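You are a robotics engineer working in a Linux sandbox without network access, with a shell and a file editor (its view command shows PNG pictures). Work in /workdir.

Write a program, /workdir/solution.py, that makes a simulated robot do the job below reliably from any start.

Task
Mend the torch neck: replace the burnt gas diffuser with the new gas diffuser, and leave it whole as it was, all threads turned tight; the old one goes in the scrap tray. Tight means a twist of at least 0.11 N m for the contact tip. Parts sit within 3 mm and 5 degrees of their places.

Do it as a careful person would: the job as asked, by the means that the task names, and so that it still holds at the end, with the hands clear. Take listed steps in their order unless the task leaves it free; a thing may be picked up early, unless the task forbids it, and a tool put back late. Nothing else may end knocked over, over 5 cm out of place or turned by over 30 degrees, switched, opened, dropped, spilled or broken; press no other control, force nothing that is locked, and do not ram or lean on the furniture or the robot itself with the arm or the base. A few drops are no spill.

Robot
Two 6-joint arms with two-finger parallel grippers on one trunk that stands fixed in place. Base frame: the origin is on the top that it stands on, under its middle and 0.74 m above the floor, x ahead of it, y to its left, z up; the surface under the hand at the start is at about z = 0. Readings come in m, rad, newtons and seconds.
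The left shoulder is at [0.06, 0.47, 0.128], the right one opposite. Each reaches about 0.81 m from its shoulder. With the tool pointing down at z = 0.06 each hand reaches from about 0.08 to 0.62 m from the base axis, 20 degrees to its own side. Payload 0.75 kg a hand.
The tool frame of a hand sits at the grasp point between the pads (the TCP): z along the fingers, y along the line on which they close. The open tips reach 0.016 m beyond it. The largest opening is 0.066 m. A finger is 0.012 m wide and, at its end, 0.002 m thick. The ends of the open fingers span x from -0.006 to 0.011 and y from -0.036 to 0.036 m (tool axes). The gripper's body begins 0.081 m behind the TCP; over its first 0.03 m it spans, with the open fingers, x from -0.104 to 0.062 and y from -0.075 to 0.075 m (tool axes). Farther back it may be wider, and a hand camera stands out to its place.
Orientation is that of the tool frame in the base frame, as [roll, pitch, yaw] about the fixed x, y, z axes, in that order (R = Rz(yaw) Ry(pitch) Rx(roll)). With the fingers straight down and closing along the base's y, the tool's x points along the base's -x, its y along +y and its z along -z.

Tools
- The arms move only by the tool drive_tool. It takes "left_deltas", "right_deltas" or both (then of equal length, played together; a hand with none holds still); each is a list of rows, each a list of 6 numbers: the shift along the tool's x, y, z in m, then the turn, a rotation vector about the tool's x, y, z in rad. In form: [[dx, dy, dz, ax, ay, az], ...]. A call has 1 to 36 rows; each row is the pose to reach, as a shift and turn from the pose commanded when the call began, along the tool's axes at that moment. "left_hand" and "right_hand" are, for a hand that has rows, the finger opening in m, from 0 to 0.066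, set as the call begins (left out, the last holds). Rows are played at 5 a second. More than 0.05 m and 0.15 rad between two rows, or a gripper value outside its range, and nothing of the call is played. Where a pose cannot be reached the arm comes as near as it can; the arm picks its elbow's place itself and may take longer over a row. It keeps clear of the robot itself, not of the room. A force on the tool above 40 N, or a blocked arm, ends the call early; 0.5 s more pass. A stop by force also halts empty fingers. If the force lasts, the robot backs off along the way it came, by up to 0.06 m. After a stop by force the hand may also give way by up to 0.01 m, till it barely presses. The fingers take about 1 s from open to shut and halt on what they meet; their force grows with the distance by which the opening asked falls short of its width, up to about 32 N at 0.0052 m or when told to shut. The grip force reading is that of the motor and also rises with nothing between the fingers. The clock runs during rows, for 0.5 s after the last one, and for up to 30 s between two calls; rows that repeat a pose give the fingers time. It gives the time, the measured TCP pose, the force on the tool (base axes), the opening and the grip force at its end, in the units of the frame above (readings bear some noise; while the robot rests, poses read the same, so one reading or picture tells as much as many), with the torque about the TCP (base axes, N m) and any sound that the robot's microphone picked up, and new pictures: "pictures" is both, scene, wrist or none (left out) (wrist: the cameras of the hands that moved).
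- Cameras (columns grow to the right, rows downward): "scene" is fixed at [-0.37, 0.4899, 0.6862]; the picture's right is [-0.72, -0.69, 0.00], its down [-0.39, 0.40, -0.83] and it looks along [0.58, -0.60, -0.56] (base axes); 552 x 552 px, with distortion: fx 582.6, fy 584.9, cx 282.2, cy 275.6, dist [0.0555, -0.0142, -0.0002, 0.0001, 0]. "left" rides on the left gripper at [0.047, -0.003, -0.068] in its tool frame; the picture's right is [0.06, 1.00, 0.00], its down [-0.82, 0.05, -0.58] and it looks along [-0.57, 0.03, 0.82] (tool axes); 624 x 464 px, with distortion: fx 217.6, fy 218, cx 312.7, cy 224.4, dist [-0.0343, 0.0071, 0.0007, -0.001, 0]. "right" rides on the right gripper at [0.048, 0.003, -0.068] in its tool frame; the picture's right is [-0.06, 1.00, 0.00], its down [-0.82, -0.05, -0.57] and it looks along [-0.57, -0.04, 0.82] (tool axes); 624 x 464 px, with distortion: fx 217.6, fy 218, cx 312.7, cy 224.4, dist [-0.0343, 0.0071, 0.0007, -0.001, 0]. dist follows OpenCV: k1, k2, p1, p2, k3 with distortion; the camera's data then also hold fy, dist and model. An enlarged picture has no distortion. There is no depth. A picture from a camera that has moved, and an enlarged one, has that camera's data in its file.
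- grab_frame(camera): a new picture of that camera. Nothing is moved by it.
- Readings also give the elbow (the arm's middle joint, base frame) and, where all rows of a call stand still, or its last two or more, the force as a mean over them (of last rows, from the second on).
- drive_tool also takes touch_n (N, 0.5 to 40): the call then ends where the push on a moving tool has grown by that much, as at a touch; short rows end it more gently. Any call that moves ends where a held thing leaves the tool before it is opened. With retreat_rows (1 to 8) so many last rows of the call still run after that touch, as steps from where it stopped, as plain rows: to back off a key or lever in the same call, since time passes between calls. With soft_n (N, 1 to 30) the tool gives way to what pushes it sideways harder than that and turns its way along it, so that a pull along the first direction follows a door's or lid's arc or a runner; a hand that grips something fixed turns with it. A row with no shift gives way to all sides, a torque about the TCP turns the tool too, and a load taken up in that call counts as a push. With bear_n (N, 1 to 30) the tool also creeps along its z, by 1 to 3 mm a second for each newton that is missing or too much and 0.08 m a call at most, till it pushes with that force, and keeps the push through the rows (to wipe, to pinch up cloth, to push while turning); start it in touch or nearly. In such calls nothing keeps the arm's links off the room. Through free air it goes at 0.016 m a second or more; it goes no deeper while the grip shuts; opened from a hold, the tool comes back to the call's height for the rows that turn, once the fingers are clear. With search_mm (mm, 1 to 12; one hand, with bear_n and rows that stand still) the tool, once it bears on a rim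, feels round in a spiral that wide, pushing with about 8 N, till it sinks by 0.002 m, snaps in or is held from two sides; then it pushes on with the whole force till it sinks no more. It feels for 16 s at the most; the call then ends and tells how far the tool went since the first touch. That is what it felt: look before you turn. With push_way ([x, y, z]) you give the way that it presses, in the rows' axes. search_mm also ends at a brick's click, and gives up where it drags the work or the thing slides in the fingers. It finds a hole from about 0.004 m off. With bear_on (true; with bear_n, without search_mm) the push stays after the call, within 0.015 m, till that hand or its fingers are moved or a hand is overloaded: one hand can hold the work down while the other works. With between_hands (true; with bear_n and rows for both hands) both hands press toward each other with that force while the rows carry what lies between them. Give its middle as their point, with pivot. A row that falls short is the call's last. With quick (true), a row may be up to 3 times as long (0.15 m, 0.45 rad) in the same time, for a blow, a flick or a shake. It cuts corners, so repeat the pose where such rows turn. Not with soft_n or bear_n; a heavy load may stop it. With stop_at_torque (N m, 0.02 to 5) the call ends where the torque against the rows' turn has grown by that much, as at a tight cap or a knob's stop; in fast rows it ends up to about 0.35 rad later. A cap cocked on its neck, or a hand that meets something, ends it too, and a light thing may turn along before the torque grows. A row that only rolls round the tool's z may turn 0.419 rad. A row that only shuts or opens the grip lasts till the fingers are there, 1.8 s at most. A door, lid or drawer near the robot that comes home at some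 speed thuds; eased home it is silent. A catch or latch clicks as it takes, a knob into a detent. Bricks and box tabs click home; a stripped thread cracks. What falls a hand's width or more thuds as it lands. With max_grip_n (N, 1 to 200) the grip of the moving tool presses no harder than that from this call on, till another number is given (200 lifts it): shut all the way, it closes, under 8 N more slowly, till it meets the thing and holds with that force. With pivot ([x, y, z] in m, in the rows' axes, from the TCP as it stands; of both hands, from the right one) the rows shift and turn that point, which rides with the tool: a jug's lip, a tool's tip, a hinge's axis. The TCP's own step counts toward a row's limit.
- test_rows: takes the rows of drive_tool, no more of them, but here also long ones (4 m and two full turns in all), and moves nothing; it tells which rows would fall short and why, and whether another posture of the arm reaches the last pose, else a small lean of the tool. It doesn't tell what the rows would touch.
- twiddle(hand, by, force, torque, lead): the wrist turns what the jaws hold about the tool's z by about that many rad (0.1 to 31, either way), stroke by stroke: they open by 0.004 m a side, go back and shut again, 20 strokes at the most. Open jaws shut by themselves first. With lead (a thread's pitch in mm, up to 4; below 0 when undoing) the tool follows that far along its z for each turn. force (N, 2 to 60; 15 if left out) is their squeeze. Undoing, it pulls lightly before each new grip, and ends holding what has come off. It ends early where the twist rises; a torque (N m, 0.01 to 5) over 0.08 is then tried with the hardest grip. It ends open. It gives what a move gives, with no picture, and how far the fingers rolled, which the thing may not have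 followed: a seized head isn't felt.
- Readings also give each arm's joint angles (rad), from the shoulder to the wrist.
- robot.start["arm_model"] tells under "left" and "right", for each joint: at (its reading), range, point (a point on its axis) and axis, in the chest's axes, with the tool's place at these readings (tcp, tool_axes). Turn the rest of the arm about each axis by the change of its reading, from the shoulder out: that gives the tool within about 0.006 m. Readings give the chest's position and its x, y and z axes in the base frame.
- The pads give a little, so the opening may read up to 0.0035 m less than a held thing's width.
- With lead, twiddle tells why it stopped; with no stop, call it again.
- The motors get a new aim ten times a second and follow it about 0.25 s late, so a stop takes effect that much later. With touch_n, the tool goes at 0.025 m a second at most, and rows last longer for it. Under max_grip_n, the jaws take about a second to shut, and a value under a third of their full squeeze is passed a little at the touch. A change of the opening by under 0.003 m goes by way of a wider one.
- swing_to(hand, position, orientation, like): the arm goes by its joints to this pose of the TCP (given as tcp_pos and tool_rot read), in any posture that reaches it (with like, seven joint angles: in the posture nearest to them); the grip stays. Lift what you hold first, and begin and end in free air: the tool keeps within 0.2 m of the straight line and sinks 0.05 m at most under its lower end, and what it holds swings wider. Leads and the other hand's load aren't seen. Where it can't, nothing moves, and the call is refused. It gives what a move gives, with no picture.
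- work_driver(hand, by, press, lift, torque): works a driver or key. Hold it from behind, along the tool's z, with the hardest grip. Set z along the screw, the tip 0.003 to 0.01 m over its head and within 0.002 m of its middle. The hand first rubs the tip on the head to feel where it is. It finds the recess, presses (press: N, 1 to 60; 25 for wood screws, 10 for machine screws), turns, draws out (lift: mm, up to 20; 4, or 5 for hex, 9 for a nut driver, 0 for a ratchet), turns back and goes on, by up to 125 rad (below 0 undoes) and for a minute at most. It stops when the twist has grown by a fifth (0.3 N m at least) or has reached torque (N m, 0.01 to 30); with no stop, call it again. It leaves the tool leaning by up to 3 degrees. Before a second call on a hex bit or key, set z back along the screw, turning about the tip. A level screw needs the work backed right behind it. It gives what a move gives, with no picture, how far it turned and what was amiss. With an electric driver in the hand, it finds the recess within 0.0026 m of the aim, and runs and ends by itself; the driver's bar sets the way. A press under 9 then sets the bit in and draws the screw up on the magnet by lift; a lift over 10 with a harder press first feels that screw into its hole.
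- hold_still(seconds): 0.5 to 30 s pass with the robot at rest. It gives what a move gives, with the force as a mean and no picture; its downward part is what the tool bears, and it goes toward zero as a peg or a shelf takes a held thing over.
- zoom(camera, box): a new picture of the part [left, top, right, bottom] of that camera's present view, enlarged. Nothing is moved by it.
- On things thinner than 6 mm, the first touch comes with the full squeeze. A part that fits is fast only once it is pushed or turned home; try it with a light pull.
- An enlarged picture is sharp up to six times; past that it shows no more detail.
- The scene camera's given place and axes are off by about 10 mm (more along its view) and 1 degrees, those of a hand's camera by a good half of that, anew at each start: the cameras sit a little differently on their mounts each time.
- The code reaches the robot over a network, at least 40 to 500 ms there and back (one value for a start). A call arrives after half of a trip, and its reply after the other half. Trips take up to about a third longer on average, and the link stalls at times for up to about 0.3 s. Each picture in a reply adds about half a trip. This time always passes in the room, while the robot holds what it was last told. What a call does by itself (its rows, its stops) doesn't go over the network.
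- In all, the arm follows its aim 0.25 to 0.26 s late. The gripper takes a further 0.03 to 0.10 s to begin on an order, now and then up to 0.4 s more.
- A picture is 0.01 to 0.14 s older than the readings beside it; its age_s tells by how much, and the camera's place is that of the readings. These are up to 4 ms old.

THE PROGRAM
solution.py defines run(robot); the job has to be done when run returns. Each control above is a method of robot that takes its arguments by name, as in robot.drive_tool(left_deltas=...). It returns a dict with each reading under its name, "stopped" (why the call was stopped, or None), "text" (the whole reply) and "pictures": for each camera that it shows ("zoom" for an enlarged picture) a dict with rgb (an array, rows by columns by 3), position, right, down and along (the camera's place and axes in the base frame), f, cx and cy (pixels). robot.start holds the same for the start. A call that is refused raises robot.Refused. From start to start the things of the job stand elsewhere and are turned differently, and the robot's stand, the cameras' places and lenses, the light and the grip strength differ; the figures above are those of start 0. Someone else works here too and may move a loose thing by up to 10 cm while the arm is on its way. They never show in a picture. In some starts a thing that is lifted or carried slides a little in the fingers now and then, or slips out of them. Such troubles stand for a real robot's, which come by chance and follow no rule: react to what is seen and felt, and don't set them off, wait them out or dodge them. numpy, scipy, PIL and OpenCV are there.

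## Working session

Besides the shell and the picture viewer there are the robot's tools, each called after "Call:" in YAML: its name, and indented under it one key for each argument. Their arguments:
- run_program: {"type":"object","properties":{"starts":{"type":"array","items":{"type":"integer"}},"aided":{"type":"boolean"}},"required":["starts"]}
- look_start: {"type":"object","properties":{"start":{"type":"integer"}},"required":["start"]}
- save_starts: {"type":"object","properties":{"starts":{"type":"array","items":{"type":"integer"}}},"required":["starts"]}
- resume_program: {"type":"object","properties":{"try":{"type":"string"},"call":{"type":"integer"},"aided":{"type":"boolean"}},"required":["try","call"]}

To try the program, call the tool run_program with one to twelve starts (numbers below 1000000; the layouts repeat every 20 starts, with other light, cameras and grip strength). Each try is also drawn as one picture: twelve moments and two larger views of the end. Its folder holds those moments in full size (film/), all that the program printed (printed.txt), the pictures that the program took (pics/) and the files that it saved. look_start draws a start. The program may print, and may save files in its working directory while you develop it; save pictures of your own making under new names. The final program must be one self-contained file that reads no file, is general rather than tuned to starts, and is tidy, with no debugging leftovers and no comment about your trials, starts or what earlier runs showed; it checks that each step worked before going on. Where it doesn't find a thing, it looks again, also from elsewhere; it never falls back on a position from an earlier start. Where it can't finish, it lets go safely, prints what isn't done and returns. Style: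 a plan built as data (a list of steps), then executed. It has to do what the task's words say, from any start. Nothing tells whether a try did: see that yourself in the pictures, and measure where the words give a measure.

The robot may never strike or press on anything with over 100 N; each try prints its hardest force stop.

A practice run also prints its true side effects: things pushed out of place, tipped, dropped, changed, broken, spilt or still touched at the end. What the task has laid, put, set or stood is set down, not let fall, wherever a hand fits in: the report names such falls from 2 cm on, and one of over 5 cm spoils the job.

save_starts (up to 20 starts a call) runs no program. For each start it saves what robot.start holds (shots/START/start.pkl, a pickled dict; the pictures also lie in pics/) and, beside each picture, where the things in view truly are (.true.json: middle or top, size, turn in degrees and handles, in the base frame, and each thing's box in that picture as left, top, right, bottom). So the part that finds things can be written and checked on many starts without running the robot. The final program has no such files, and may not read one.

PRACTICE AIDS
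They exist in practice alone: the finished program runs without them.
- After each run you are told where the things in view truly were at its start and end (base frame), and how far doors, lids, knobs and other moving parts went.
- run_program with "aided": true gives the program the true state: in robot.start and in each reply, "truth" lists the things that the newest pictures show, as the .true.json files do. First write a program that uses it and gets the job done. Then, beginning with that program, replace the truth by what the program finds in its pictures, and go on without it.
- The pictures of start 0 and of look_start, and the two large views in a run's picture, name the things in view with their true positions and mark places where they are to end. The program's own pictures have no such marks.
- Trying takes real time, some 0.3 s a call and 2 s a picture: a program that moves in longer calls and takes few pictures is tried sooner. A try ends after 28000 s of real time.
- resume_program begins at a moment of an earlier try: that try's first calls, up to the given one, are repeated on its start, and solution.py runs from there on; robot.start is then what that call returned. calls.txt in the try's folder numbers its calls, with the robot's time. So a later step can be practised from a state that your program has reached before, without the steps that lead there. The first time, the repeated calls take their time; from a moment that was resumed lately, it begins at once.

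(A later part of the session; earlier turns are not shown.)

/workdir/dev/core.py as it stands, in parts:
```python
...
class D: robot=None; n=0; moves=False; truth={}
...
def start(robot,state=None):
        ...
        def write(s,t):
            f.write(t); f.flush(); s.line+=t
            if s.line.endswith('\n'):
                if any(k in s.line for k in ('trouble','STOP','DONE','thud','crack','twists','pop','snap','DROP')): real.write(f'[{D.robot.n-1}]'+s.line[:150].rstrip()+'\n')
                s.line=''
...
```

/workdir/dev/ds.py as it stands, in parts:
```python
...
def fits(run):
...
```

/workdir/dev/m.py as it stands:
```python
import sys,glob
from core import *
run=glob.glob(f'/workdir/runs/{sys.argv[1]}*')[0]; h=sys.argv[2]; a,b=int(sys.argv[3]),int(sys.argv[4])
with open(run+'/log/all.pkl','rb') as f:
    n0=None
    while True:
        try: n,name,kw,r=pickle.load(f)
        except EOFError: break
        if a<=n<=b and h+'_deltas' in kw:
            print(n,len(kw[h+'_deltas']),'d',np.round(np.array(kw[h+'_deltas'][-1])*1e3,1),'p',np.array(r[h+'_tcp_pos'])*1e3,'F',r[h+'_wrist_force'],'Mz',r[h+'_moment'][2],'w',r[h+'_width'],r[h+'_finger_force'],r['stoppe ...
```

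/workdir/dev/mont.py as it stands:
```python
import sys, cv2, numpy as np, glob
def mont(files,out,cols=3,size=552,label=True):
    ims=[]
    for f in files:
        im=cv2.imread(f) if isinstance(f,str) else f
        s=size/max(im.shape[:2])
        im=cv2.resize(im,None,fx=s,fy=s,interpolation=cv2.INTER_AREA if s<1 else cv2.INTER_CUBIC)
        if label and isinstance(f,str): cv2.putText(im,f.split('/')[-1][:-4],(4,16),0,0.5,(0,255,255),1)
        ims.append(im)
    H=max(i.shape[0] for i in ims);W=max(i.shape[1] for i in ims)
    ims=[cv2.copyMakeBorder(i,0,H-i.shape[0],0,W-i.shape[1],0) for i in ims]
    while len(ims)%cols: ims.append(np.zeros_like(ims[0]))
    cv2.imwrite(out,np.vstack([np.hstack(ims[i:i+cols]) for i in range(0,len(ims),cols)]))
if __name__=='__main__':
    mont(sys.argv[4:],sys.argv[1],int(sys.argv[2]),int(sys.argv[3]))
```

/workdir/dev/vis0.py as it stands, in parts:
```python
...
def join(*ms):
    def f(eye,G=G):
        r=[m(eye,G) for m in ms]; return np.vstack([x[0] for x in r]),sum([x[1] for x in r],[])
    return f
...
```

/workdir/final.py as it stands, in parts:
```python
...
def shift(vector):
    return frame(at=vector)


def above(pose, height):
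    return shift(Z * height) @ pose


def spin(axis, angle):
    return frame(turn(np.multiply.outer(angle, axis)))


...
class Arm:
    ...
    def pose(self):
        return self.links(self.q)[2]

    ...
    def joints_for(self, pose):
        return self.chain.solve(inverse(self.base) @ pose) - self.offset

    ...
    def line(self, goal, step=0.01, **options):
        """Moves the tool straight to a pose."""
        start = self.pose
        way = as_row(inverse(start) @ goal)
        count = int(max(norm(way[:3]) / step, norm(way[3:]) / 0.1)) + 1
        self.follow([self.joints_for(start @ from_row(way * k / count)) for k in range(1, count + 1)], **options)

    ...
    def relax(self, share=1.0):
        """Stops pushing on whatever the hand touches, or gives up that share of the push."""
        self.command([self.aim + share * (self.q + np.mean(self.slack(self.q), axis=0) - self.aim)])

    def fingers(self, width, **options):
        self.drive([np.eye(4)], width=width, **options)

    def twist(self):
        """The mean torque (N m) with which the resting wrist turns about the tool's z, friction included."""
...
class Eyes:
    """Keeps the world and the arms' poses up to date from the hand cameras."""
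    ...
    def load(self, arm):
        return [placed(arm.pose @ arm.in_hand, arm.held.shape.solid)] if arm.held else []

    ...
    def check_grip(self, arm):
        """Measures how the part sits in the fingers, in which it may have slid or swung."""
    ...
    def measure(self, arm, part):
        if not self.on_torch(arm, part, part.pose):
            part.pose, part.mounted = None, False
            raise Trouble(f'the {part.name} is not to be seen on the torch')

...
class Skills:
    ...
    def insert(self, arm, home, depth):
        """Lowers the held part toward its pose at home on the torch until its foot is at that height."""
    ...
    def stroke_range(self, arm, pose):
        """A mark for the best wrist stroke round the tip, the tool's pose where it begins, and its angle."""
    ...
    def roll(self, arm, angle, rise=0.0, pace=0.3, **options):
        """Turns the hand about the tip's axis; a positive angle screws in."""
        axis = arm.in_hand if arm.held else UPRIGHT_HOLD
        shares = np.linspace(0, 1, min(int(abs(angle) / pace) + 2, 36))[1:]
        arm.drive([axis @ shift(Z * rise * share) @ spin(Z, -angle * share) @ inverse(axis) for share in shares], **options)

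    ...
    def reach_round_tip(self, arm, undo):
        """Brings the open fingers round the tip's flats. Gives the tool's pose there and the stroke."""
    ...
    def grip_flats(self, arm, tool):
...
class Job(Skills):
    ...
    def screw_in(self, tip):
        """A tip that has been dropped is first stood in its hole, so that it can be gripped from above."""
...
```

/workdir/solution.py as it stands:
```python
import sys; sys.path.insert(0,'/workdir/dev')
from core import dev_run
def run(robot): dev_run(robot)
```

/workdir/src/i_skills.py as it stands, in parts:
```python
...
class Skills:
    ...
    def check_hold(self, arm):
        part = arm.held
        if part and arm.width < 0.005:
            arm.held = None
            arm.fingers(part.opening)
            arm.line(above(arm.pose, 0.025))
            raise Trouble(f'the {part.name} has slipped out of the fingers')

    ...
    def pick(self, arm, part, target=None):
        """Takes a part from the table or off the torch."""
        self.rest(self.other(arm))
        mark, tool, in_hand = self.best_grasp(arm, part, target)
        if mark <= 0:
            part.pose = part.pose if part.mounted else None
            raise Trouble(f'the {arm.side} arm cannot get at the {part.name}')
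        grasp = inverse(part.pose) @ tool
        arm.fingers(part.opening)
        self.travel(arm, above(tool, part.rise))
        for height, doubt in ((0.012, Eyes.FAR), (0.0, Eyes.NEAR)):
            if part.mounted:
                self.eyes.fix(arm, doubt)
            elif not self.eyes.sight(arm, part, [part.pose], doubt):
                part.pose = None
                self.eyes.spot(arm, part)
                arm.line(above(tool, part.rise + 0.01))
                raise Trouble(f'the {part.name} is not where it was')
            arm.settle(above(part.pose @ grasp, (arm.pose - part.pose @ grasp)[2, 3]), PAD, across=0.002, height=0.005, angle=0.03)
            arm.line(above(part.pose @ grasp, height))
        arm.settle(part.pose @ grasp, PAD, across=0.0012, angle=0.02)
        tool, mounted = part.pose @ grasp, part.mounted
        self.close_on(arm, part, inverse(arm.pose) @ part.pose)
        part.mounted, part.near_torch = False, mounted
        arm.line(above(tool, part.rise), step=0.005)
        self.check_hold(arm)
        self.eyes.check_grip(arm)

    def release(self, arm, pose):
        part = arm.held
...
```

```bash
cd /workdir && for d in runs/05[2-8]_start*; do [ -f $d/dbg.txt ] && echo -n "$(basename $d) $(sed -n '/== 1/,/== 2/p' $d/dbg.txt | grep ' grip ' | head -2 | awk '{printf "%s ", $9}')| "; done; echo; cat src/e_parts.py
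```

```text
052_start22 0.3 -0.2 | 052_start24 0.5 -0.1 | 052_start25 0.4 0.3 | 052_start28 1.2 -0.2 | 052_start29 1.0 0.1 | 052_start30 -0.1 -0.9 | 052_start31 0.8 -0.6 | 052_start32 0.1 -0.9 | 052_start33 0.7 -0.4 | 052_start34 1.6 -0.3 | 052_start35 1.3 -0.4 | 052_start36 -20.2 -0.1 | 053_start37 | 053_start38 -0.0 0.4 | 053_start39 0.2 0.4 | 053_start40 2.6 -0.9 | 053_start41 0.6 0.0 | 053_start42 1.0 -1.9 | 053_start43 1.1 -0.2 | 053_start44 -16.1 -0.2 | 053_start45 -14.5 -0.1 | 053_start46 0.2 -0.2 | 053_start47 2.7 0.1 | 053_start48 1.1 0.0 | 055_start37 0.3 -0.1 | 055_start42 -0.3 -0.4 | 055_start48 0.3 -0.2 | 056_start1 -0.1 | 056_start2 0.7 -0.6 | 056_start3 1.5 -1.1 | 056_start37 0.0 -0.4 | 056_start4 -0.8 -0.1 | 056_start5 3.2 0.1 | 056_start6 0.3 -0.2 | 056_start7 0.6 -0.2 | 057_start10 0.6 -0.5 | 057_start11 1.4 -2.7 | 057_start12 1.3 -0.6 | 057_start13 | 057_start14 0.9 -0.2 | 057_start15 -18.8 0.5 | 057_start16 -0.6 -0.2 | 057_start17 0.8 -0.3 | 057_start8 1.6 0.0 | 057_start9 0.6 0.1 | 058_start13 -31.1 -35.7 | 058_start49 0.5 -0.4 | 058_start50 1.4 -0.2 | 058_start51 1.9 -0.2 | 058_start52 0.6 0.1 | 058_start53 0.7 -0.1 | 058_start54 0.9 -0.4 | 058_start55 0.4 -0.9 | 058_start56 1.3 -0.4 | 058_start57 -0.4 0.0 | 058_start58 1.9 -0.5 | 058_start59 0.8 -0.2 | 


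# ---------------------------------------------------------------- the things of the job
# The torch's frame lies on the table under its upright end, with y toward its foot plate.
# A part's frame lies at its foot, with z along its axis.

FINGER_END = 0.016


def stand_shape():
    middle, half = np.array([0, 0.055, 0]), np.array([0.04, 0.0597, 0])

    def edges(eye):
        rows = []
        for out in (X, -X, Y, -Y):
            centre, run = middle + out * half, 0.95 * np.cross(Z, out) * half
            centre = centre + Z * (0 if (eye - centre) @ out > 0 else 0.0077)
            rows.append(edge_line(centre - run, centre + run, out, BLUE, 14))
        for x, y in ((1, 1), (1, -1), (-1, 1), (-1, -1)):
            bolt = middle + [0.03 * x, 0.0478 * y, 0.009]
            rows.append(edge_points(bolt + 0.0064 * circle(10), np.cross(Z, circle(10)), circle(10), STEEL))
        return np.vstack(rows)
    return Shape(edges, union([box(shift([0, 0.05, 0.047]) @ spin(X, np.pi / 4), [0.025, 0.022, 0.018]),
                               rod([0, 0, 0.1], [0, 0.068, 0.028], 0.013), rod([0, 0, 0.1], [0, 0, 0.12], 0.011)]))


def neck_shape():
    collar = [(0, 116.1, None, None), (12.35, 116.1, DARK, None), (13.35, 117.1, DARK, None),
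              (13.35, 131, DARK, None), (12.35, 132, None, None), (0, 132, None, None)]
    body = [(0, 132, None, None), (10.75, 132, YELLOW, None), (10.75, 148.5, YELLOW, None),
            (9.25, 150, YELLOW, None), (0, 150, None, None)]
    return turned_shape(collar) + turned_shape(body)


def stud_shape():
    return turned_shape([(0, 145, None, None), (5.75, 145, YELLOW, None), (5.75, 172.4, YELLOW, None),
                         (5.15, 173, YELLOW, None), (4.38, 173, BRIGHT, None), (3.88, 172.4, BRIGHT, BRIGHT),
                         (3.88, 165, None, None)])


def diffuser_shape(side, end):
    return turned_shape([(6.5, 0.58, None, None), (7.08, 0, side, None), (9.4, 0, side, None), (9.98, 0.58, side, DARK),
                         (9.98, 23.42, end, DARK), (9.4, 24, end, None), (7.08, 24, BRIGHT, None),
                         (6.5, 23.42, BRIGHT, BRIGHT), (6.5, 0.58, None, None)])


def shroud_shape():
    return turned_shape([(10.6, 0, RED, None), (13.48, 0, RED, EITHER), (13.48, 3.74, YELLOW, RED),
                         (13.48, 15.53, RED, -RED), (13.48, 55.65, RED, None), (10.45, 78, RED, DARK),
                         (8.36, 78, BRIGHT, BRIGHT), (8.36, 60, None, None)])


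def tip_shape():
    cone = turned_shape([(0, 28, None, None), (6, 28, EITHER, None), (3.47, 42, RED, EITHER), (0, 42, None, None)], 24)
    stub = turned_shape([(0, 0, RED, None), (3.2, 0, RED, EITHER), (3.2, 8, None, None), (0, 8, None, None)], 12)
    corners, flats = circle(6) * 0.007 / np.cos(np.pi / 6), circle(12)[1::2]
    low, high = 0.008 * Z, 0.028 * Z

    def edges(eye):
        rows = [np.zeros((0, 12))]
        facing = np.sum(unit(eye - corners - high) * flats, 1)
        for k, (a, b, flat) in enumerate(zip(corners, np.roll(corners, -1, 0), flats)):
            if facing[k] > 0.05:
                rows.append(edge_line(a + low, b + low, -Z, EITHER, 5))
            if facing[k] > 0.05 or eye[2] > high[2]:
                rows.append(edge_line(a + high, b + high, flat + Z, EITHER if facing[k] > 0 else RED, 5))
            if max(facing[k], facing[k - 1]) > 0.05:
                out, tint = (np.cross(Z, a), EITHER) if min(facing[k], facing[k - 1]) > 0 else (a, RED)
                rows.append(edge_line(a + low, a + high, out, tint, 7))
        return np.vstack(rows)

    def solid(points):
        return np.maximum((points @ flats.T).max(-1) - 0.007, np.abs(points[..., 2] - 0.018) - 0.01)
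    return Shape(edges, solid) + cone + stub


def wire_shape(rows):
    """Edges that are the same from every side and hide nothing."""
    return Shape(lambda eye: np.vstack(rows), lambda points: np.ones(points.shape[:-1]))


def tray_shape():
    half, rows = np.array([0.065, 0.05, 0]), []
    for out in (X, -X, Y, -Y):
        centre, run = out * half + 0.03 * Z, np.cross(Z, out) * (half - 0.02)
        rows.append(edge_line(centre - run, centre + run, out, RED, 16))
    return wire_shape(rows)


def fingers_shape(width):
    rows = []
    for side in (1, -1):
        front, back, outer, back_root, outer_root = [1, side, 1] * (Y * (width / 2 - 0.000085) + 1e-3 * np.array(
            [(9, 0, 16), (-1, 0, 16.04), (9, 1.6, 16), (-7.91, 1.92, -3.96), (12.87, 10.75, -4)]))
        rows += [edge_line(front, back, -side * Y, DARK, 12), edge_line(front, outer, X + Z, DARK, 3),
                 edge_line(back, back_root, -side * Y, DARK, 16), edge_line(outer, outer_root, side * Y, DARK, 16)]
    return wire_shape(rows)
```

```bash
cd /workdir && rm -rf src_bak2 && cp -r src src_bak2 && python - <<'E'
import re
p='src/i_skills.py'; s=open(p).read()
old="""        arm.line(above(tool, part.rise), step=0.005)
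        self.check_hold(arm)
        self.eyes.check_grip(arm)

    def release"""
new="""        self.lift(arm, tool, part.mouth + 0.02 if mounted else (tool @ arm.in_hand)[2, 3] + part.rise)

    def lift(self, arm, tool, height):
        \"\"\"Goes straight up from a pose until the held part's foot is at that height, however it slides.\"\"\"
        for _ in range(4):
            arm.line(above(tool, height - (tool @ arm.in_hand)[2, 3]), step=0.005)
            self.check_hold(arm)
            self.eyes.check_grip(arm)
            if (arm.pose @ arm.in_hand)[2, 3] > height - 0.011:
                return

    def release"""
assert old in s; s=s.replace(old,new); open(p,'w').write(s)
E
cat dev/lib.py | head -60; grep -n "== 6" runs/058_start56/dbg.txt runs/057_start17/dbg.txt runs/058_start52/dbg.txt; cat start0/pics/*.true.json 2>/dev/null | head -30
```

```text
import numpy as np, pickle, os, cv2
from scipy.spatial.transform import Rotation as Rot
np.set_printoptions(precision=4, suppress=True, linewidth=200)
def rpy(r): return Rot.from_euler('xyz', r).as_matrix()
def rv(v): return Rot.from_rotvec(v).as_matrix()
def lg(R): return Rot.from_matrix(R).as_rotvec()
SH={'left':np.array([0.06,0.47,0.128]),'right':np.array([0.06,-0.47,0.128])}
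def orient(az, tilt=0., roll=0.):
    u=np.array([np.cos(az),np.sin(az),0]); Z=np.array([0,0,1.])
    z=np.sin(tilt)*u-np.cos(tilt)*Z; x=-np.cos(tilt)*u-np.sin(tilt)*Z
    return np.c_[x,np.cross(z,x),z]@rv([0,0,roll])
def azim(h,p): d=np.array(p)-SH[h]; return np.arctan2(d[1],d[0])
class Log:
    def __init__(s,robot):
        s.r=robot; s.n=0; s.start=robot.start; s.Refused=robot.Refused
        os.makedirs('log',exist_ok=True); s.save('start',{},robot.start)
    def save(s,name,kw,r):
        r=dict(r)
        r['pictures']={c:{k:(cv2.imencode('.jpg',v[:,:,::-1],[1,97])[1] if k=='rgb' else v) for k,v in p.items()} for c,p in (r.get('pictures') or {}).items()}
        with open('log/all.pkl','ab') as f: pickle.dump((s.n,name,kw,r),f)
        s.n+=1
    def __getattr__(s,name):
        def f(**kw):
            r=getattr(s.r,name)(**kw); s.save(name,kw,r); return r
        return f
def load(run):
    out=[]
    with open(f'{run}/log/all.pkl','rb') as f:
        while True:
            try: e=pickle.load(f)
            except EOFError: break
            for p in e[3]['pictures'].values(): p['rgb']=cv2.imdecode(p['rgb'],1)[:,:,::-1].copy()
            out.append(e)
    return out
def project(p,X):
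    d=np.atleast_2d(X)-p['position']; x=d@p['right']/(d@p['along']); y=d@p['down']/(d@p['along'])
    if 'dist' in p:
        k1,k2,p1,p2,k3=p['dist']; r2=x*x+y*y; k=1+k1*r2+k2*r2**2
        x,y=x*k+2*p1*x*y+p2*(r2+2*x*x), y*k+p1*(r2+2*y*y)+2*p2*x*y
    return np.c_[p['cx']+p['f']*x,p['cy']+p.get('fy',p['f'])*y]
class Bot:
    def __init__(s,robot):
        s.r=Log(robot); s.last=dict(robot.start)
    def pose(s,h): return np.array(s.last[h+'_tcp_pos']), rpy(s.last[h+'_tool_rot'])
    def upd(s,r): s.last.update(r); return r
    def show(s,h,tag=''):
        l=s.last; print(tag,h,'t',l['t'],'p',l[h+'_tcp_pos'],'rot',l[h+'_tool_rot'],'F',l[h+'_wrist_force'],'M',l[h+'_moment'],'w',l[h+'_width'],l[h+'_finger_force'],'q',l[h+'_joint angles'],'stop',l['stopped'])
    def rel(s,h,dp,dr=(0,0,0),step=0.02,hold=0,n=None,**kw):
        p,R=s.pose(h); dp=R.T@np.array(dp,float); dr=R.T@np.array(dr,float)
        n=n or max(1,int(np.ceil(max(np.linalg.norm(dp)/step,np.linalg.norm(dr)/0.12))))
        n=min(n,36-hold)
        rows=[[float(x) for x in np.r_[dp,dr]*min(1,(i+1)/n)] for i in range(n+hold)]
        return s.upd(s.r.drive_tool(**{h+'_deltas':rows},**kw))
    def go(s,h,p1,R1,it=1,**kw):
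        for i in range(it):
            p,R=s.pose(h); r=s.rel(h,np.array(p1)-p,lg(R1@R.T),**kw)
            p,R=s.pose(h); print('   go err mm',(p-p1)*1e3,'deg',np.degrees(lg(R@R1.T)),r['stopped'])
        return r
    def grip(s,h,w,n=2,**kw):
        return s.upd(s.r.drive_tool(**{h+'_deltas':[[0.]*6]*n,h+'_hand':w},**kw))
runs/058_start56/dbg.txt:63:== 6 screw the contact tip in tight (call 240, cpu 19)
runs/057_start17/dbg.txt:54:== 6 screw the contact tip in tight (call 202, cpu 15)
runs/058_start52/dbg.txt:57:== 6 screw the contact tip in tight (call 198, cpu 16)
```

```bash
cd /workdir && cat > dev/tightexp.py <<'E'
import sys; sys.path.insert(0,'/workdir/dev')
import core
from core import *
RUN=open('/workdir/dev/tight_run.txt').read().strip()
def angle(job,arm):
    r=job.robot.grab_frame(camera=arm.side)
    t=[x for x in r['truth'] if 'contact tip' in str(x.get('name',x))]
    return t[0] if t else r['truth']
def run(robot):
    job=core.start(robot,f'/workdir/runs/{RUN}/p6.pkl')
    import builtins
    core.print=lambda *a,**k: None
    class Done(Exception): pass
    def pull(arm,friction):
        a=angle(job,arm); builtins.print(a)
        key=[k for k in a if 'turn' in k][0]
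        for k in range(16):
            job.roll(arm,0.04); t=np.mean([arm.twist() for _ in range(2)])-friction
            builtins.print(k,f'twist {t:.3f} q5 {np.degrees(arm.q[5]):.1f} w {arm.width} F {arm.squeeze} tip',angle(job,arm)[key])
        arm.relax(); arm.fingers(0.032); builtins.print('after',angle(job,arm)[key],'friction',friction)
        raise Done
    job.pull_tight=pull
    try: job.screw_in(job.world.parts['tip'])
    except Done: pass
E
echo 058_start56 > dev/tight_run.txt; cp dev/tightexp.py solution.py
```

```text
(no output)
```

Call:
resume_program:
  try: "058_start56"
  call: 240
  aided: true

```text
start 56: the program crashed; ended at 626 s after 99 calls; force stops 0; side effects: tn tip is still touched; picture: runs/059_start56/film.png
truly, at the start (base frame, m): gas diffuser middle [0.036, -0.102, 0.012], turned 131.0 degrees; contact tip middle [0.14, -0.06, 0.187], turned -90.0 degrees; gas shroud middle [0.14, -0.06, 0.171], turned -90.0 degrees; scrap tray top [0.074, 0.194, 0.004], turned -84.0 degrees; clipboard middle [0.42, -0.5, 0.009], turned -86.0 degrees; tip block middle [0.069, -0.33, 0.01], turned -87.0 degrees
truly, at the end (base frame, m): gas diffuser middle [0.141, -0.06, 0.162], turned 129.0 degrees; contact tip middle [0.14, -0.06, 0.187], turned 142.0 degrees; gas shroud middle [0.256, 0.242, 0.039], turned 165.0 degrees; burnt gas diffuser middle [0.079, 0.192, 0.016], turned -174.0 degrees; scrap tray top [0.073, 0.192, 0.004], turned -84.0 degrees; leaflet middle [0.423, -0.022, 0.133], turned -97.0 degrees; scrap tray middle [0.073, 0.192, 0.015], turned -84.0 degrees; tip block middle [0.069, -0.33, 0.01], turned -87.0 degrees
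{'name': 'contact tip', 'centre': [0.14, -0.06, 0.187], 'size': [0.016, 0.014, 0.042], 'yaw': 142.0, 'tilt': 0, 'foot_top_z': [0.166, 0.208]}
Traceback (most recent call last):
  File "solution.py", line 23, in run
    try: job.screw_in(job.world.parts['tip'])
         ~~~~~~~~~~~~^^^^^^^^^^^^^^^^^^^^^^^^
  File "/workdir/src/j_plan.py", line 118, in screw_in
    self.tighten()
    ~~~~~~~~~~~~^^
  File "/workdir/src/i_skills.py", line 404, in tighten
    twists.append(self.pull_tight(arm, friction))
                  ~~~~~~~~~~~~~~~^^^^^^^^^^^^^^^
  File "solution.py", line 16, in pull
    key=[k for k in a if 'turn' in k][0]
        ~~~~~~~~~~~~~~~~~~~~~~~~~~~~~^^^
IndexError: list index out of range
```

```bash
cd /workdir && sed -i "s/key=\[k for k in a if 'turn' in k\]\[0\]/key='yaw'/" dev/tightexp.py && cp dev/tightexp.py solution.py && grep -n "key=" solution.py && grep -n "def lift" src/i_skills.py
```

```text
16:        key='yaw'
183:    def lift(self, arm, tool, height):
```

Call:
resume_program:
  try: "058_start56"
  call: 240
  aided: true

```text
start 56: the program ran to its end; ended at 776 s after 256 calls; force stops 0; side effects: none; picture: runs/060_start56/film.png
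truly, at the start (base frame, m): gas diffuser middle [0.036, -0.102, 0.012], turned 131.0 degrees; contact tip middle [0.14, -0.06, 0.187], turned -90.0 degrees; gas shroud middle [0.14, -0.06, 0.171], turned -90.0 degrees; scrap tray top [0.074, 0.194, 0.004], turned -84.0 degrees; clipboard middle [0.42, -0.5, 0.009], turned -86.0 degrees; tip block middle [0.069, -0.33, 0.01], turned -87.0 degrees
truly, at the end (base frame, m): gas diffuser middle [0.141, -0.06, 0.162], turned 125.0 degrees; contact tip middle [0.14, -0.06, 0.187], turned 121.0 degrees; gas shroud middle [0.256, 0.242, 0.039], turned 165.0 degrees; burnt gas diffuser middle [0.079, 0.192, 0.016], turned -174.0 degrees; scrap tray top [0.073, 0.192, 0.004], turned -84.0 degrees; leaflet middle [0.423, -0.022, 0.133], turned -97.0 degrees; scrap tray middle [0.073, 0.192, 0.015], turned -84.0 degrees; tip block middle [0.069, -0.33, 0.01], turned -87.0 degrees
{'name': 'contact tip', 'centre': [0.14, -0.06, 0.187], 'size': [0.016, 0.014, 0.042], 'yaw': 139.0, 'tilt': 0, 'foot_top_z': [0.166, 0.208]}
0 twist 0.074 q5 -116.5 w 0.0128 F 33.0 tip 138.0
1 twist 0.094 q5 -114.0 w 0.0128 F 32.8 tip 136.0
2 twist 0.100 q5 -112.0 w 0.0128 F 32.9 tip 135.0
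3 twist 0.134 q5 -109.6 w 0.0128 F 33.2 tip 133.0
4 twist 0.154 q5 -107.4 w 0.0128 F 32.9 tip 131.0
5 twist 0.168 q5 -104.8 w 0.0128 F 33.0 tip 130.0
6 twist 0.196 q5 -102.6 w 0.0128 F 32.6 tip 128.0
7 twist 0.193 q5 -100.4 w 0.0128 F 33.3 tip 127.0
8 twist 0.193 q5 -98.3 w 0.0132 F 33.0 tip 126.0
9 twist 0.200 q5 -96.0 w 0.0132 F 33.9 tip 125.0
10 twist 0.222 q5 -93.8 w 0.0136 F 32.9 tip 124.0
11 twist 0.230 q5 -91.6 w 0.0136 F 32.9 tip 123.0
12 twist 0.221 q5 -89.1 w 0.0136 F 32.7 tip 122.0
13 twist 0.222 q5 -87.3 w 0.014 F 32.3 tip 122.0
14 twist 0.189 q5 -84.7 w 0.014 F 33.2 tip 122.0
15 twist 0.191 q5 -82.6 w 0.014 F 33.5 tip 121.0
after 121.0 friction 0.030419824308018185
```

```bash
cd /workdir && cat > solution.py <<'E'
def run(robot):
    for cam in ('right','left','scene'):
        r=robot.grab_frame(camera=cam)
        print([(x['name'],x['centre'],x['yaw'],x['tilt']) for x in r['truth'] if 'tip'==x['name'][-3:] or 'diff' in x['name']])
E
sed -n '/== 7/,$p' runs/058_start56/dbg.txt | cut -c1-140; python dev/m.py 058_start56 right 374 381 | cut -c1-170
```

```text
== 7 put the shroud on (call 380, cpu 27)
  [385] sight shroud l sup 0.93/159 x -1.7 0.7 -5.0 1.2 -0.6 -0.0
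  [388] sight shroud l sup 0.91/186 x -2.6 -0.3 -0.2 0.2 -0.0 -0.0
  [394] grip l sup 0.82/104 x 0.7 0.7 0.6 -0.4 0.7 -0.0
  [397] grip l sup 0.82/140 x -0.5 0.2 0.3 -0.1 -1.5 0.0
  [399] fix l sup 0.76/250 x 1.4 3.0 -9.6 0.7 -0.1 0.4
  [405] grip l sup 0.82/102 x 0.2 0.2 -0.0 -0.2 1.4 0.0
  [406] fix l sup 0.81/49 x 0.3 -1.3 -0.3 0.1 0.1 -0.0
   foot [  2.73    2.403 182.658] [  0.9 -12.    4.5]
  [430] grip l sup 0.86/103 x -0.0 -0.1 0.1 0.2 1.3 -0.0
  [431] fix l sup 0.92/32 x 0.3 -1.9 -0.6 0.0 0.0 -0.0
   foot [  0.844   0.264 132.617] [-2.8  0.1 10. ]
  [442] fix l sup 0.92/157 x 0.2 2.8 0.2 -0.1 -0.4 0.1
  [443] on torch shroud l sup 0.90/151 x 0.0 -0.1 -0.0 0.0 -0.0 0.0
== 8 see the burnt diffuser into the scrap tray (call 443, cpu 30)
== 9 take the hands clear (call 443, cpu 30)
DONE 446 cpu 30
376 2 d [ -1.8  -2.4   6.6  -7.6   4.4 -10.4] p [142.9 -60.  192.5] F [2.9, 2.5, 2.5] Mz 0.02 w 0.0136 32.3  
377 1 d [0. 0. 0. 0. 0. 0.] p [142.2 -59.7 192.5] F [0.7, 2.4, 2.5] Mz 0.02 w 0.0316 0.1  
380 6 d [ -0.3  -2.5 -35.5 -11.1   1.7   1.2] p [141.1 -59.7 229.2] F [-3.1, -14.5, -8.2] Mz 0.03 w 0.0316 0.1  
381 36 d [ 247.5  206.2   27.7   10.6   20.8 1977.8] p [ 306.7 -334.8  206.4] F [9.6, 6.5, 4.3] Mz 0.02 w 0.0316 0.1  
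```

Call:
resume_program:
  try: "058_start56"
  call: 380
  aided: true

```text
start 56: the program ran to its end; ended at 673 s after 3 calls; force stops 0; side effects: none; picture: runs/061_start56/film.png
truly, at the start (base frame, m): gas diffuser middle [0.036, -0.102, 0.012], turned 131.0 degrees; contact tip middle [0.14, -0.06, 0.187], turned -90.0 degrees; gas shroud middle [0.14, -0.06, 0.171], turned -90.0 degrees; scrap tray top [0.074, 0.194, 0.004], turned -84.0 degrees; clipboard middle [0.42, -0.5, 0.009], turned -86.0 degrees; tip block middle [0.069, -0.33, 0.01], turned -87.0 degrees
truly, at the end (base frame, m): gas diffuser middle [0.141, -0.06, 0.162], turned 127.0 degrees; contact tip middle [0.14, -0.06, 0.187], turned 113.0 degrees; gas shroud middle [0.256, 0.242, 0.039], turned 165.0 degrees; burnt gas diffuser middle [0.079, 0.192, 0.016], turned -174.0 degrees; scrap tray top [0.073, 0.192, 0.004], turned -84.0 degrees; leaflet middle [0.423, -0.022, 0.133], turned -97.0 degrees; scrap tray middle [0.073, 0.192, 0.015], turned -84.0 degrees; tip block middle [0.069, -0.33, 0.01], turned -87.0 degrees
[('gas diffuser', [0.141, -0.06, 0.162], 127.0, 0), ('contact tip', [0.14, -0.06, 0.187], 113.0, 0), ('burnt gas diffuser', [0.079, 0.192, 0.016], -174.0, 0)]
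[('gas diffuser', [0.141, -0.06, 0.162], 127.0, 0), ('contact tip', [0.14, -0.06, 0.187], 113.0, 0), ('burnt gas diffuser', [0.079, 0.192, 0.016], -174.0, 0)]
[('gas diffuser', [0.141, -0.06, 0.162], 127.0, 0), ('contact tip', [0.14, -0.06, 0.187], 113.0, 0), ('burnt gas diffuser', [0.079, 0.192, 0.016], -174.0, 0)]
```

```bash
cd /workdir && cat > dev/ty.py <<'E'
import sys,pickle,glob,numpy as np
for run in sys.argv[1:]:
    f=open(glob.glob(f'/workdir/runs/{run}*')[0]+'/log/fits.pkl','rb'); out=[]
    while True:
        try: e=pickle.load(f)
        except EOFError: break
        if e['tag']=='on torch tip': out.append(f"{e['call']}: {np.degrees(np.arctan2(e['pose'][1,0],e['pose'][0,0]))%60:.1f} z {e['pose'][2,3]*1e3:.2f}")
    print(run,' | '.join(out))
E
python dev/ty.py 058_start{49,50,51,52,53,55,56,57,58,59}; python dev/m.py 058_start56 right 322 376 | cut -c1-150
```

```text
058_start49 69: 1.1 z 165.78 | 254: 32.6 z 170.55 | 308: 54.3 z 165.65 | 355: 40.7 z 165.41
058_start50 73: 59.4 z 165.70 | 241: 29.6 z 170.43 | 296: 52.1 z 165.64 | 369: 35.4 z 165.40 | 388: 34.6 z 165.18
058_start51 60: 55.9 z 165.81 | 233: 27.0 z 170.48 | 297: 51.1 z 165.67 | 370: 35.0 z 165.40 | 444: 31.2 z 165.13
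058_start52 68: 60.0 z 165.86 | 232: 30.4 z 170.43 | 290: 52.7 z 165.62 | 362: 42.7 z 165.17 | 439: 38.1 z 164.89
058_start53 66: 59.9 z 165.75 | 233: 29.9 z 170.44 | 291: 50.0 z 165.48 | 323: 40.6 z 165.19
058_start55 63: 59.7 z 165.73 | 224: 30.2 z 170.30 | 287: 52.0 z 165.40 | 324: 40.5 z 165.27
058_start56 104: 58.6 z 165.77 | 268: 29.0 z 170.36 | 326: 33.5 z 165.47 | 379: 21.6 z 165.16
058_start57 67: 60.0 z 166.08 | 244: 30.3 z 170.59 | 300: 53.4 z 165.93 | 352: 40.7 z 165.58
058_start58 136: 0.4 z 165.83 | 300: 30.7 z 170.49 | 354: 54.3 z 165.58 | 396: 40.5 z 165.38
058_start59 63: 1.3 z 165.98 | 234: 31.6 z 170.28 | 298: 51.4 z 165.38 | 331: 41.5 z 165.24
322 35 d [   -0.     -0.      0.8     0.     -0.  -2094.4] p [144.3 -60.  193.4] F [-0.4, -1.3, -2.6] Mz -0.21 w 0.0128 32.8 stopped in row 27 (right 
323 2 d [-0.  0. -0.  0. -0. -0.] p [144.3 -60.  193.4] F [-1.2, -2.1, -1.2] Mz -0.06 w 0.0128 32.9  
324 1 d [0. 0. 0. 0. 0. 0.] p [144.3 -60.  193.4] F [-1.0, -1.9, -1.1] Mz -0.03 w 0.0316 0.0  
327 11 d [   -0.     -0.      0.      0.     -0.  -3136.5] p [144.2 -59.8 193.3] F [-0.7, -4.1, -2.6] Mz -0.04 w 0.0316 0.0  
328 2 d [ -0.9   2.6  -5.7  31.1  -3.5 -10.4] p [142.2 -59.5 192.4] F [3.0, 17.8, 5.7] Mz -0.05 w 0.0316 0.1  
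329 2 d [ 0.8  0.4 -1.5 -1.1 -0.4 14.2] p [142.7 -60.5 192.4] F [0.2, 5.3, -3.6] Mz 0.04 w 0.0316 0.1  
330 2 d [ 0.7 -1.  -1.1  5.5  0.7  3.1] p [144.3 -61.  192.6] F [-0.9, 3.7, -3.3] Mz 0.0 w 0.0316 0.0  
331 2 d [-0.7 -1.2 -0.3  4.9  0.7 -0.5] p [144.6 -59.9 193.1] F [2.4, 6.7, -0.9] Mz 0.02 w 0.0316 0.0  
332 2 d [-0.8  0.8  1.  -4.5 -0.7  1. ] p [144.6 -59.4 193.6] F [1.7, 6.1, -2.2] Mz 0.02 w 0.0316 0.1  
333 2 d [-1.   1.5  1.9 -7.8 -1.   0.3] p [144.4 -60.7 192.9] F [4.1, 16.6, 4.0] Mz 0.0 w 0.0316 0.2  
334 2 d [-0.5 -0.5  0.   2.   0.7  1.1] p [144.2 -61.1 192.5] F [4.2, 14.8, 3.3] Mz 0.0 w 0.0316 0.2  
335 1 d [0. 0. 0. 0. 0. 0.] p [144.  -60.5 192.5] F [2.3, 8.7, -0.6] Mz -0.01 w 0.0128 32.9  
336 1 d [ 0.  0. -0. -0.  0. 50.] p [143.9 -60.5 192.5] F [3.6, 16.9, 3.2] Mz 0.27 w 0.0128 32.8  
341 1 d [ 0.  0. -0. -0.  0. 50.] p [143.8 -60.3 192.4] F [5.4, 16.4, 4.1] Mz 0.28 w 0.0128 32.8  
346 1 d [ 0.  0. -0. -0.  0. 50.] p [143.6 -60.3 192.4] F [1.4, 1.4, -5.6] Mz 0.36 w 0.0128 33.0  
351 1 d [ 0.  0. -0. -0.  0. 50.] p [143.5 -60.3 192.4] F [3.3, 3.3, -0.9] Mz 0.4 w 0.0128 33.4  
356 1 d [ 0.  0. -0. -0.  0. 50.] p [143.4 -60.2 192.4] F [4.5, 16.6, 4.1] Mz 0.43 w 0.0128 33.3  
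361 1 d [ 0.  0. -0. -0.  0. 50.] p [143.2 -60.3 192.4] F [1.5, -3.1, -5.7] Mz 0.38 w 0.0132 32.9  
366 1 d [ 0.  0. -0. -0.  0. 50.] p [143.  -60.2 192.4] F [1.5, 5.5, -3.2] Mz 0.4 w 0.0136 32.8  
371 1 d [ 0.  0. -0. -0.  0. 50.] p [142.9 -60.  192.4] F [1.8, 0.9, -7.9] Mz 0.39 w 0.0136 32.7  
376 2 d [ -1.8  -2.4   6.6  -7.6   4.4 -10.4] p [142.9 -60.  192.5] F [2.9, 2.5, 2.5] Mz 0.02 w 0.0136 32.3  
```

```bash
cd /workdir && for d in runs/05[2-7]_start*; do t=$(grep "twists" $d/dbg.txt 2>/dev/null | awk '{printf "%s/%sN ", $2,$4}'); [ -n "$t" ] && echo "$(python dev/ty.py $(basename $d) | awk -F'|' '{n=split($1,a," "); printf "%s ", a[1]; for(i=3;i<=NF;i++){split($i,b," "); printf "%s ", b[2]}}') :: $t"; done 2>/dev/null | sort -t: -k3 | awk '{print}' | head -60
```

```text
053_start42 30.9 51.5 36.7 34.9  :: 0.04/33.5N 0.16/33.3N 0.19/32.8N 
057_start17 49.5 39.5 37.3  :: 0.13/19.8N 0.12/19.8N 
053_start45 50.6 40.5 38.4  :: 0.13/20.8N 0.14/21.1N 
053_start38 49.4 40.2 37.5  :: 0.15/22.7N 0.16/23.0N 
055_start48 52.2 37.6 35.3  :: 0.15/25.9N 0.18/26.1N 
056_start6 9.8 33.4 57.1 39.3 38.4  :: 0.16/33.3N 0.2/33.8N 
053_start46 52.2 42.9 41.2  :: 0.17/20.8N 0.18/20.8N 
053_start44 53.1 41.7 39.5  :: 0.17/25.9N 0.21/26.0N 
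053_start48 50.5 39.0 35.2  :: 0.17/26.1N 0.19/26.1N 
057_start16 50.7 38.2 35.5  :: 0.17/26.8N 0.2/27.3N 
057_start9 2.1 6.0 5.8 31.0 48.2 41.0  :: 0.18/32.8N 
056_start4 52.2 39.1  :: 0.18/32.9N 
053_start41 49.9 40.7  :: 0.19/28.3N 
055_start37 52.0 40.8  :: 0.19/32.4N 
053_start43 52.5 40.0  :: 0.19/33.4N 
053_start39 23.9 12.5  :: 0.19/33.5N 
053_start40 33.4 24.3  :: 0.2/33.0N 
055_start42 51.1 38.1  :: 0.2/33.0N 
053_start47 33.5 26.6  :: 0.21/32.8N 
057_start12 47.7 39.4  :: 0.21/33.2N 
056_start37 53.0 41.1  :: 0.22/31.1N 
057_start11 49.4 35.1  :: 0.22/32.9N 
056_start1 51.1 38.1  :: 0.23/26.9N 
052_start32 52.7 53.5 41.9  :: [0./0.038N [0./0.07N 
052_start34 53.2 38.7 37.1  :: [0./0.066N [0./0.202]N 
052_start33 52.6 38.0  :: [0./0.068N 
052_start25 50.3 38.3 35.6  :: [0./0.071N [/0.157N 
052_start30 52.0 40.0  :: [0./0.08N 
052_start22 34.6 22.7  :: [0./0.094N 
052_start29 51.2 40.5  :: [0./0.101N 
052_start31 47.8 35.5 34.2  :: [0./0.117N [0./0.153N 
052_start36 47.8 36.6  :: [0./0.119N 
052_start28 31.5 25.6  :: [0./0.131N 
052_start35 48.0 39.4  :: [0./0.131N 
052_start24 48.8 40.2  :: [0./0.136N 
```

```bash
cd /workdir && cat > dev/tightexp2.py <<'E'
import sys; sys.path.insert(0,'/workdir/dev')
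import core
from core import *
import builtins
RUN='057_start17'
def angle(job,arm):
    r=job.robot.grab_frame(camera=arm.side)
    return [x for x in r['truth'] if x['name']=='contact tip'][0]['yaw']
def run(robot):
    job=core.start(robot,f'/workdir/runs/{RUN}/p6.pkl')
    core.print=lambda *a,**k: None
    tip=job.world.parts['tip']
    job.screw_in(tip); arm=job.tip_arm
    builtins.print('after normal',angle(job,arm))
    tool,stroke=job.reach_round_tip(arm,undo=False)
    fr=0
    for a in (0.06,-0.06,0.06,-0.06):
        job.roll(arm,a); fr+=np.sign(a)*arm.twist()/4
    builtins.print('friction',fr)
    base=core.UPRIGHT_HOLD
    for dx,dz in ((0,0),(0.003,0),(0,0.0025),(0.003,0.0025),(0.005,0),(0,-0.005),(0,0)):
        H=shift([dx,0,-dz])@base; core.UPRIGHT_HOLD=H
        _,tool,stroke=job.stroke_range(arm,tip.pose)
        job.roll(arm,arm.joints_for(tool)[5]-arm.q[5])
        job.grip_flats(arm,tool); T=[]; W=[]
        for k in range(12):
            job.roll(arm,0.06); T.append(arm.twist()-fr); W.append(arm.width)
        arm.relax(); arm.fingers(tip.opening)
        job.eyes.fix(arm,Eyes.NEAR); tip.pose=tip.pose@spin(Z,-0.02); job.eyes.measure(arm,tip)
        builtins.print(dx,dz,np.round(np.array(T)*100).astype(int),'top',np.sort(T)[-4:].mean().round(3),'w',W[0],W[-1],'F',arm.squeeze,'tip',angle(job,arm))
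    core.UPRIGHT_HOLD=base
    _,tool,stroke=job.stroke_range(arm,tip.pose); job.roll(arm,arm.joints_for(tool)[5]-arm.q[5]); job.grip_flats(arm,tool)
    r=job.robot.twiddle(hand=arm.side,by=1.0,force=60,torque=0.25,lead=1.25); builtins.print(r['text'][:600]); builtins.print('tip',angle(job,arm))
E
cp dev/tightexp2.py solution.py
```

```text
(no output)
```

Call:
resume_program:
  try: "057_start17"
  call: 202
  aided: true

```text
start 17: the program crashed; ended at 1153 s after 406 calls; force stops 0; side effects: tn burnt was dropped, not set down; picture: runs/062_start17/film.png
truly, at the start (base frame, m): gas diffuser middle [0.163, -0.088, 0.012], turned -88.0 degrees; contact tip middle [0.24, 0.04, 0.187], turned -90.0 degrees; gas shroud middle [0.24, 0.04, 0.171], turned -90.0 degrees; scrap tray top [0.107, 0.151, 0.004], turned -123.0 degrees; leaflet middle [0.48, 0.093, 0.133], turned -106.0 degrees; scrap tray middle [0.107, 0.151, 0.015], turned -123.0 degrees; clipboard middle [0.52, -0.4, 0.009], turned -86.0 degrees; tip block middle [0.244, -0.206, 0.01], turned -98.0 degrees
truly, at the end (base frame, m): gas diffuser middle [0.24, 0.041, 0.162], turned -108.0 degrees; contact tip middle [0.24, 0.04, 0.187], turned 127.0 degrees; gas shroud middle [0.099, -0.189, 0.039], turned -179.0 degrees; burnt gas diffuser middle [0.178, 0.07, 0.01], turned -88.0 degrees; scrap tray top [0.107, 0.151, 0.004], turned -123.0 degrees; tip block middle [0.244, -0.206, 0.01], turned -98.0 degrees; leaflet middle [0.48, 0.093, 0.133], turned -106.0 degrees; scrap tray middle [0.107, 0.151, 0.015], turned -123.0 degrees; clipboard middle [0.52, -0.4, 0.009], turned -86.0 degrees
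after normal 130.0
friction 0.01831213453087802
0 0 [11 12 12 14 14 16 -1 13  7 10  2  5] top 0.14 w 0.013 0.0122 F 0.0 tip 129.0
0.003 0 [14 16 14 14 17 11 12  8  9  4  4  3] top 0.154 w 0.013 0.0146 F 0.2 tip 127.0
Traceback (most recent call last):
  File "solution.py", line 25, in run
    job.grip_flats(arm,tool); T=[]; W=[]
    ~~~~~~~~~~~~~~^^^^^^^^^^
  File "/workdir/src/i_skills.py", line 349, in grip_flats
    raise Trouble('the fingers did not close on the tip')
core.Trouble: the fingers did not close on the tip
```

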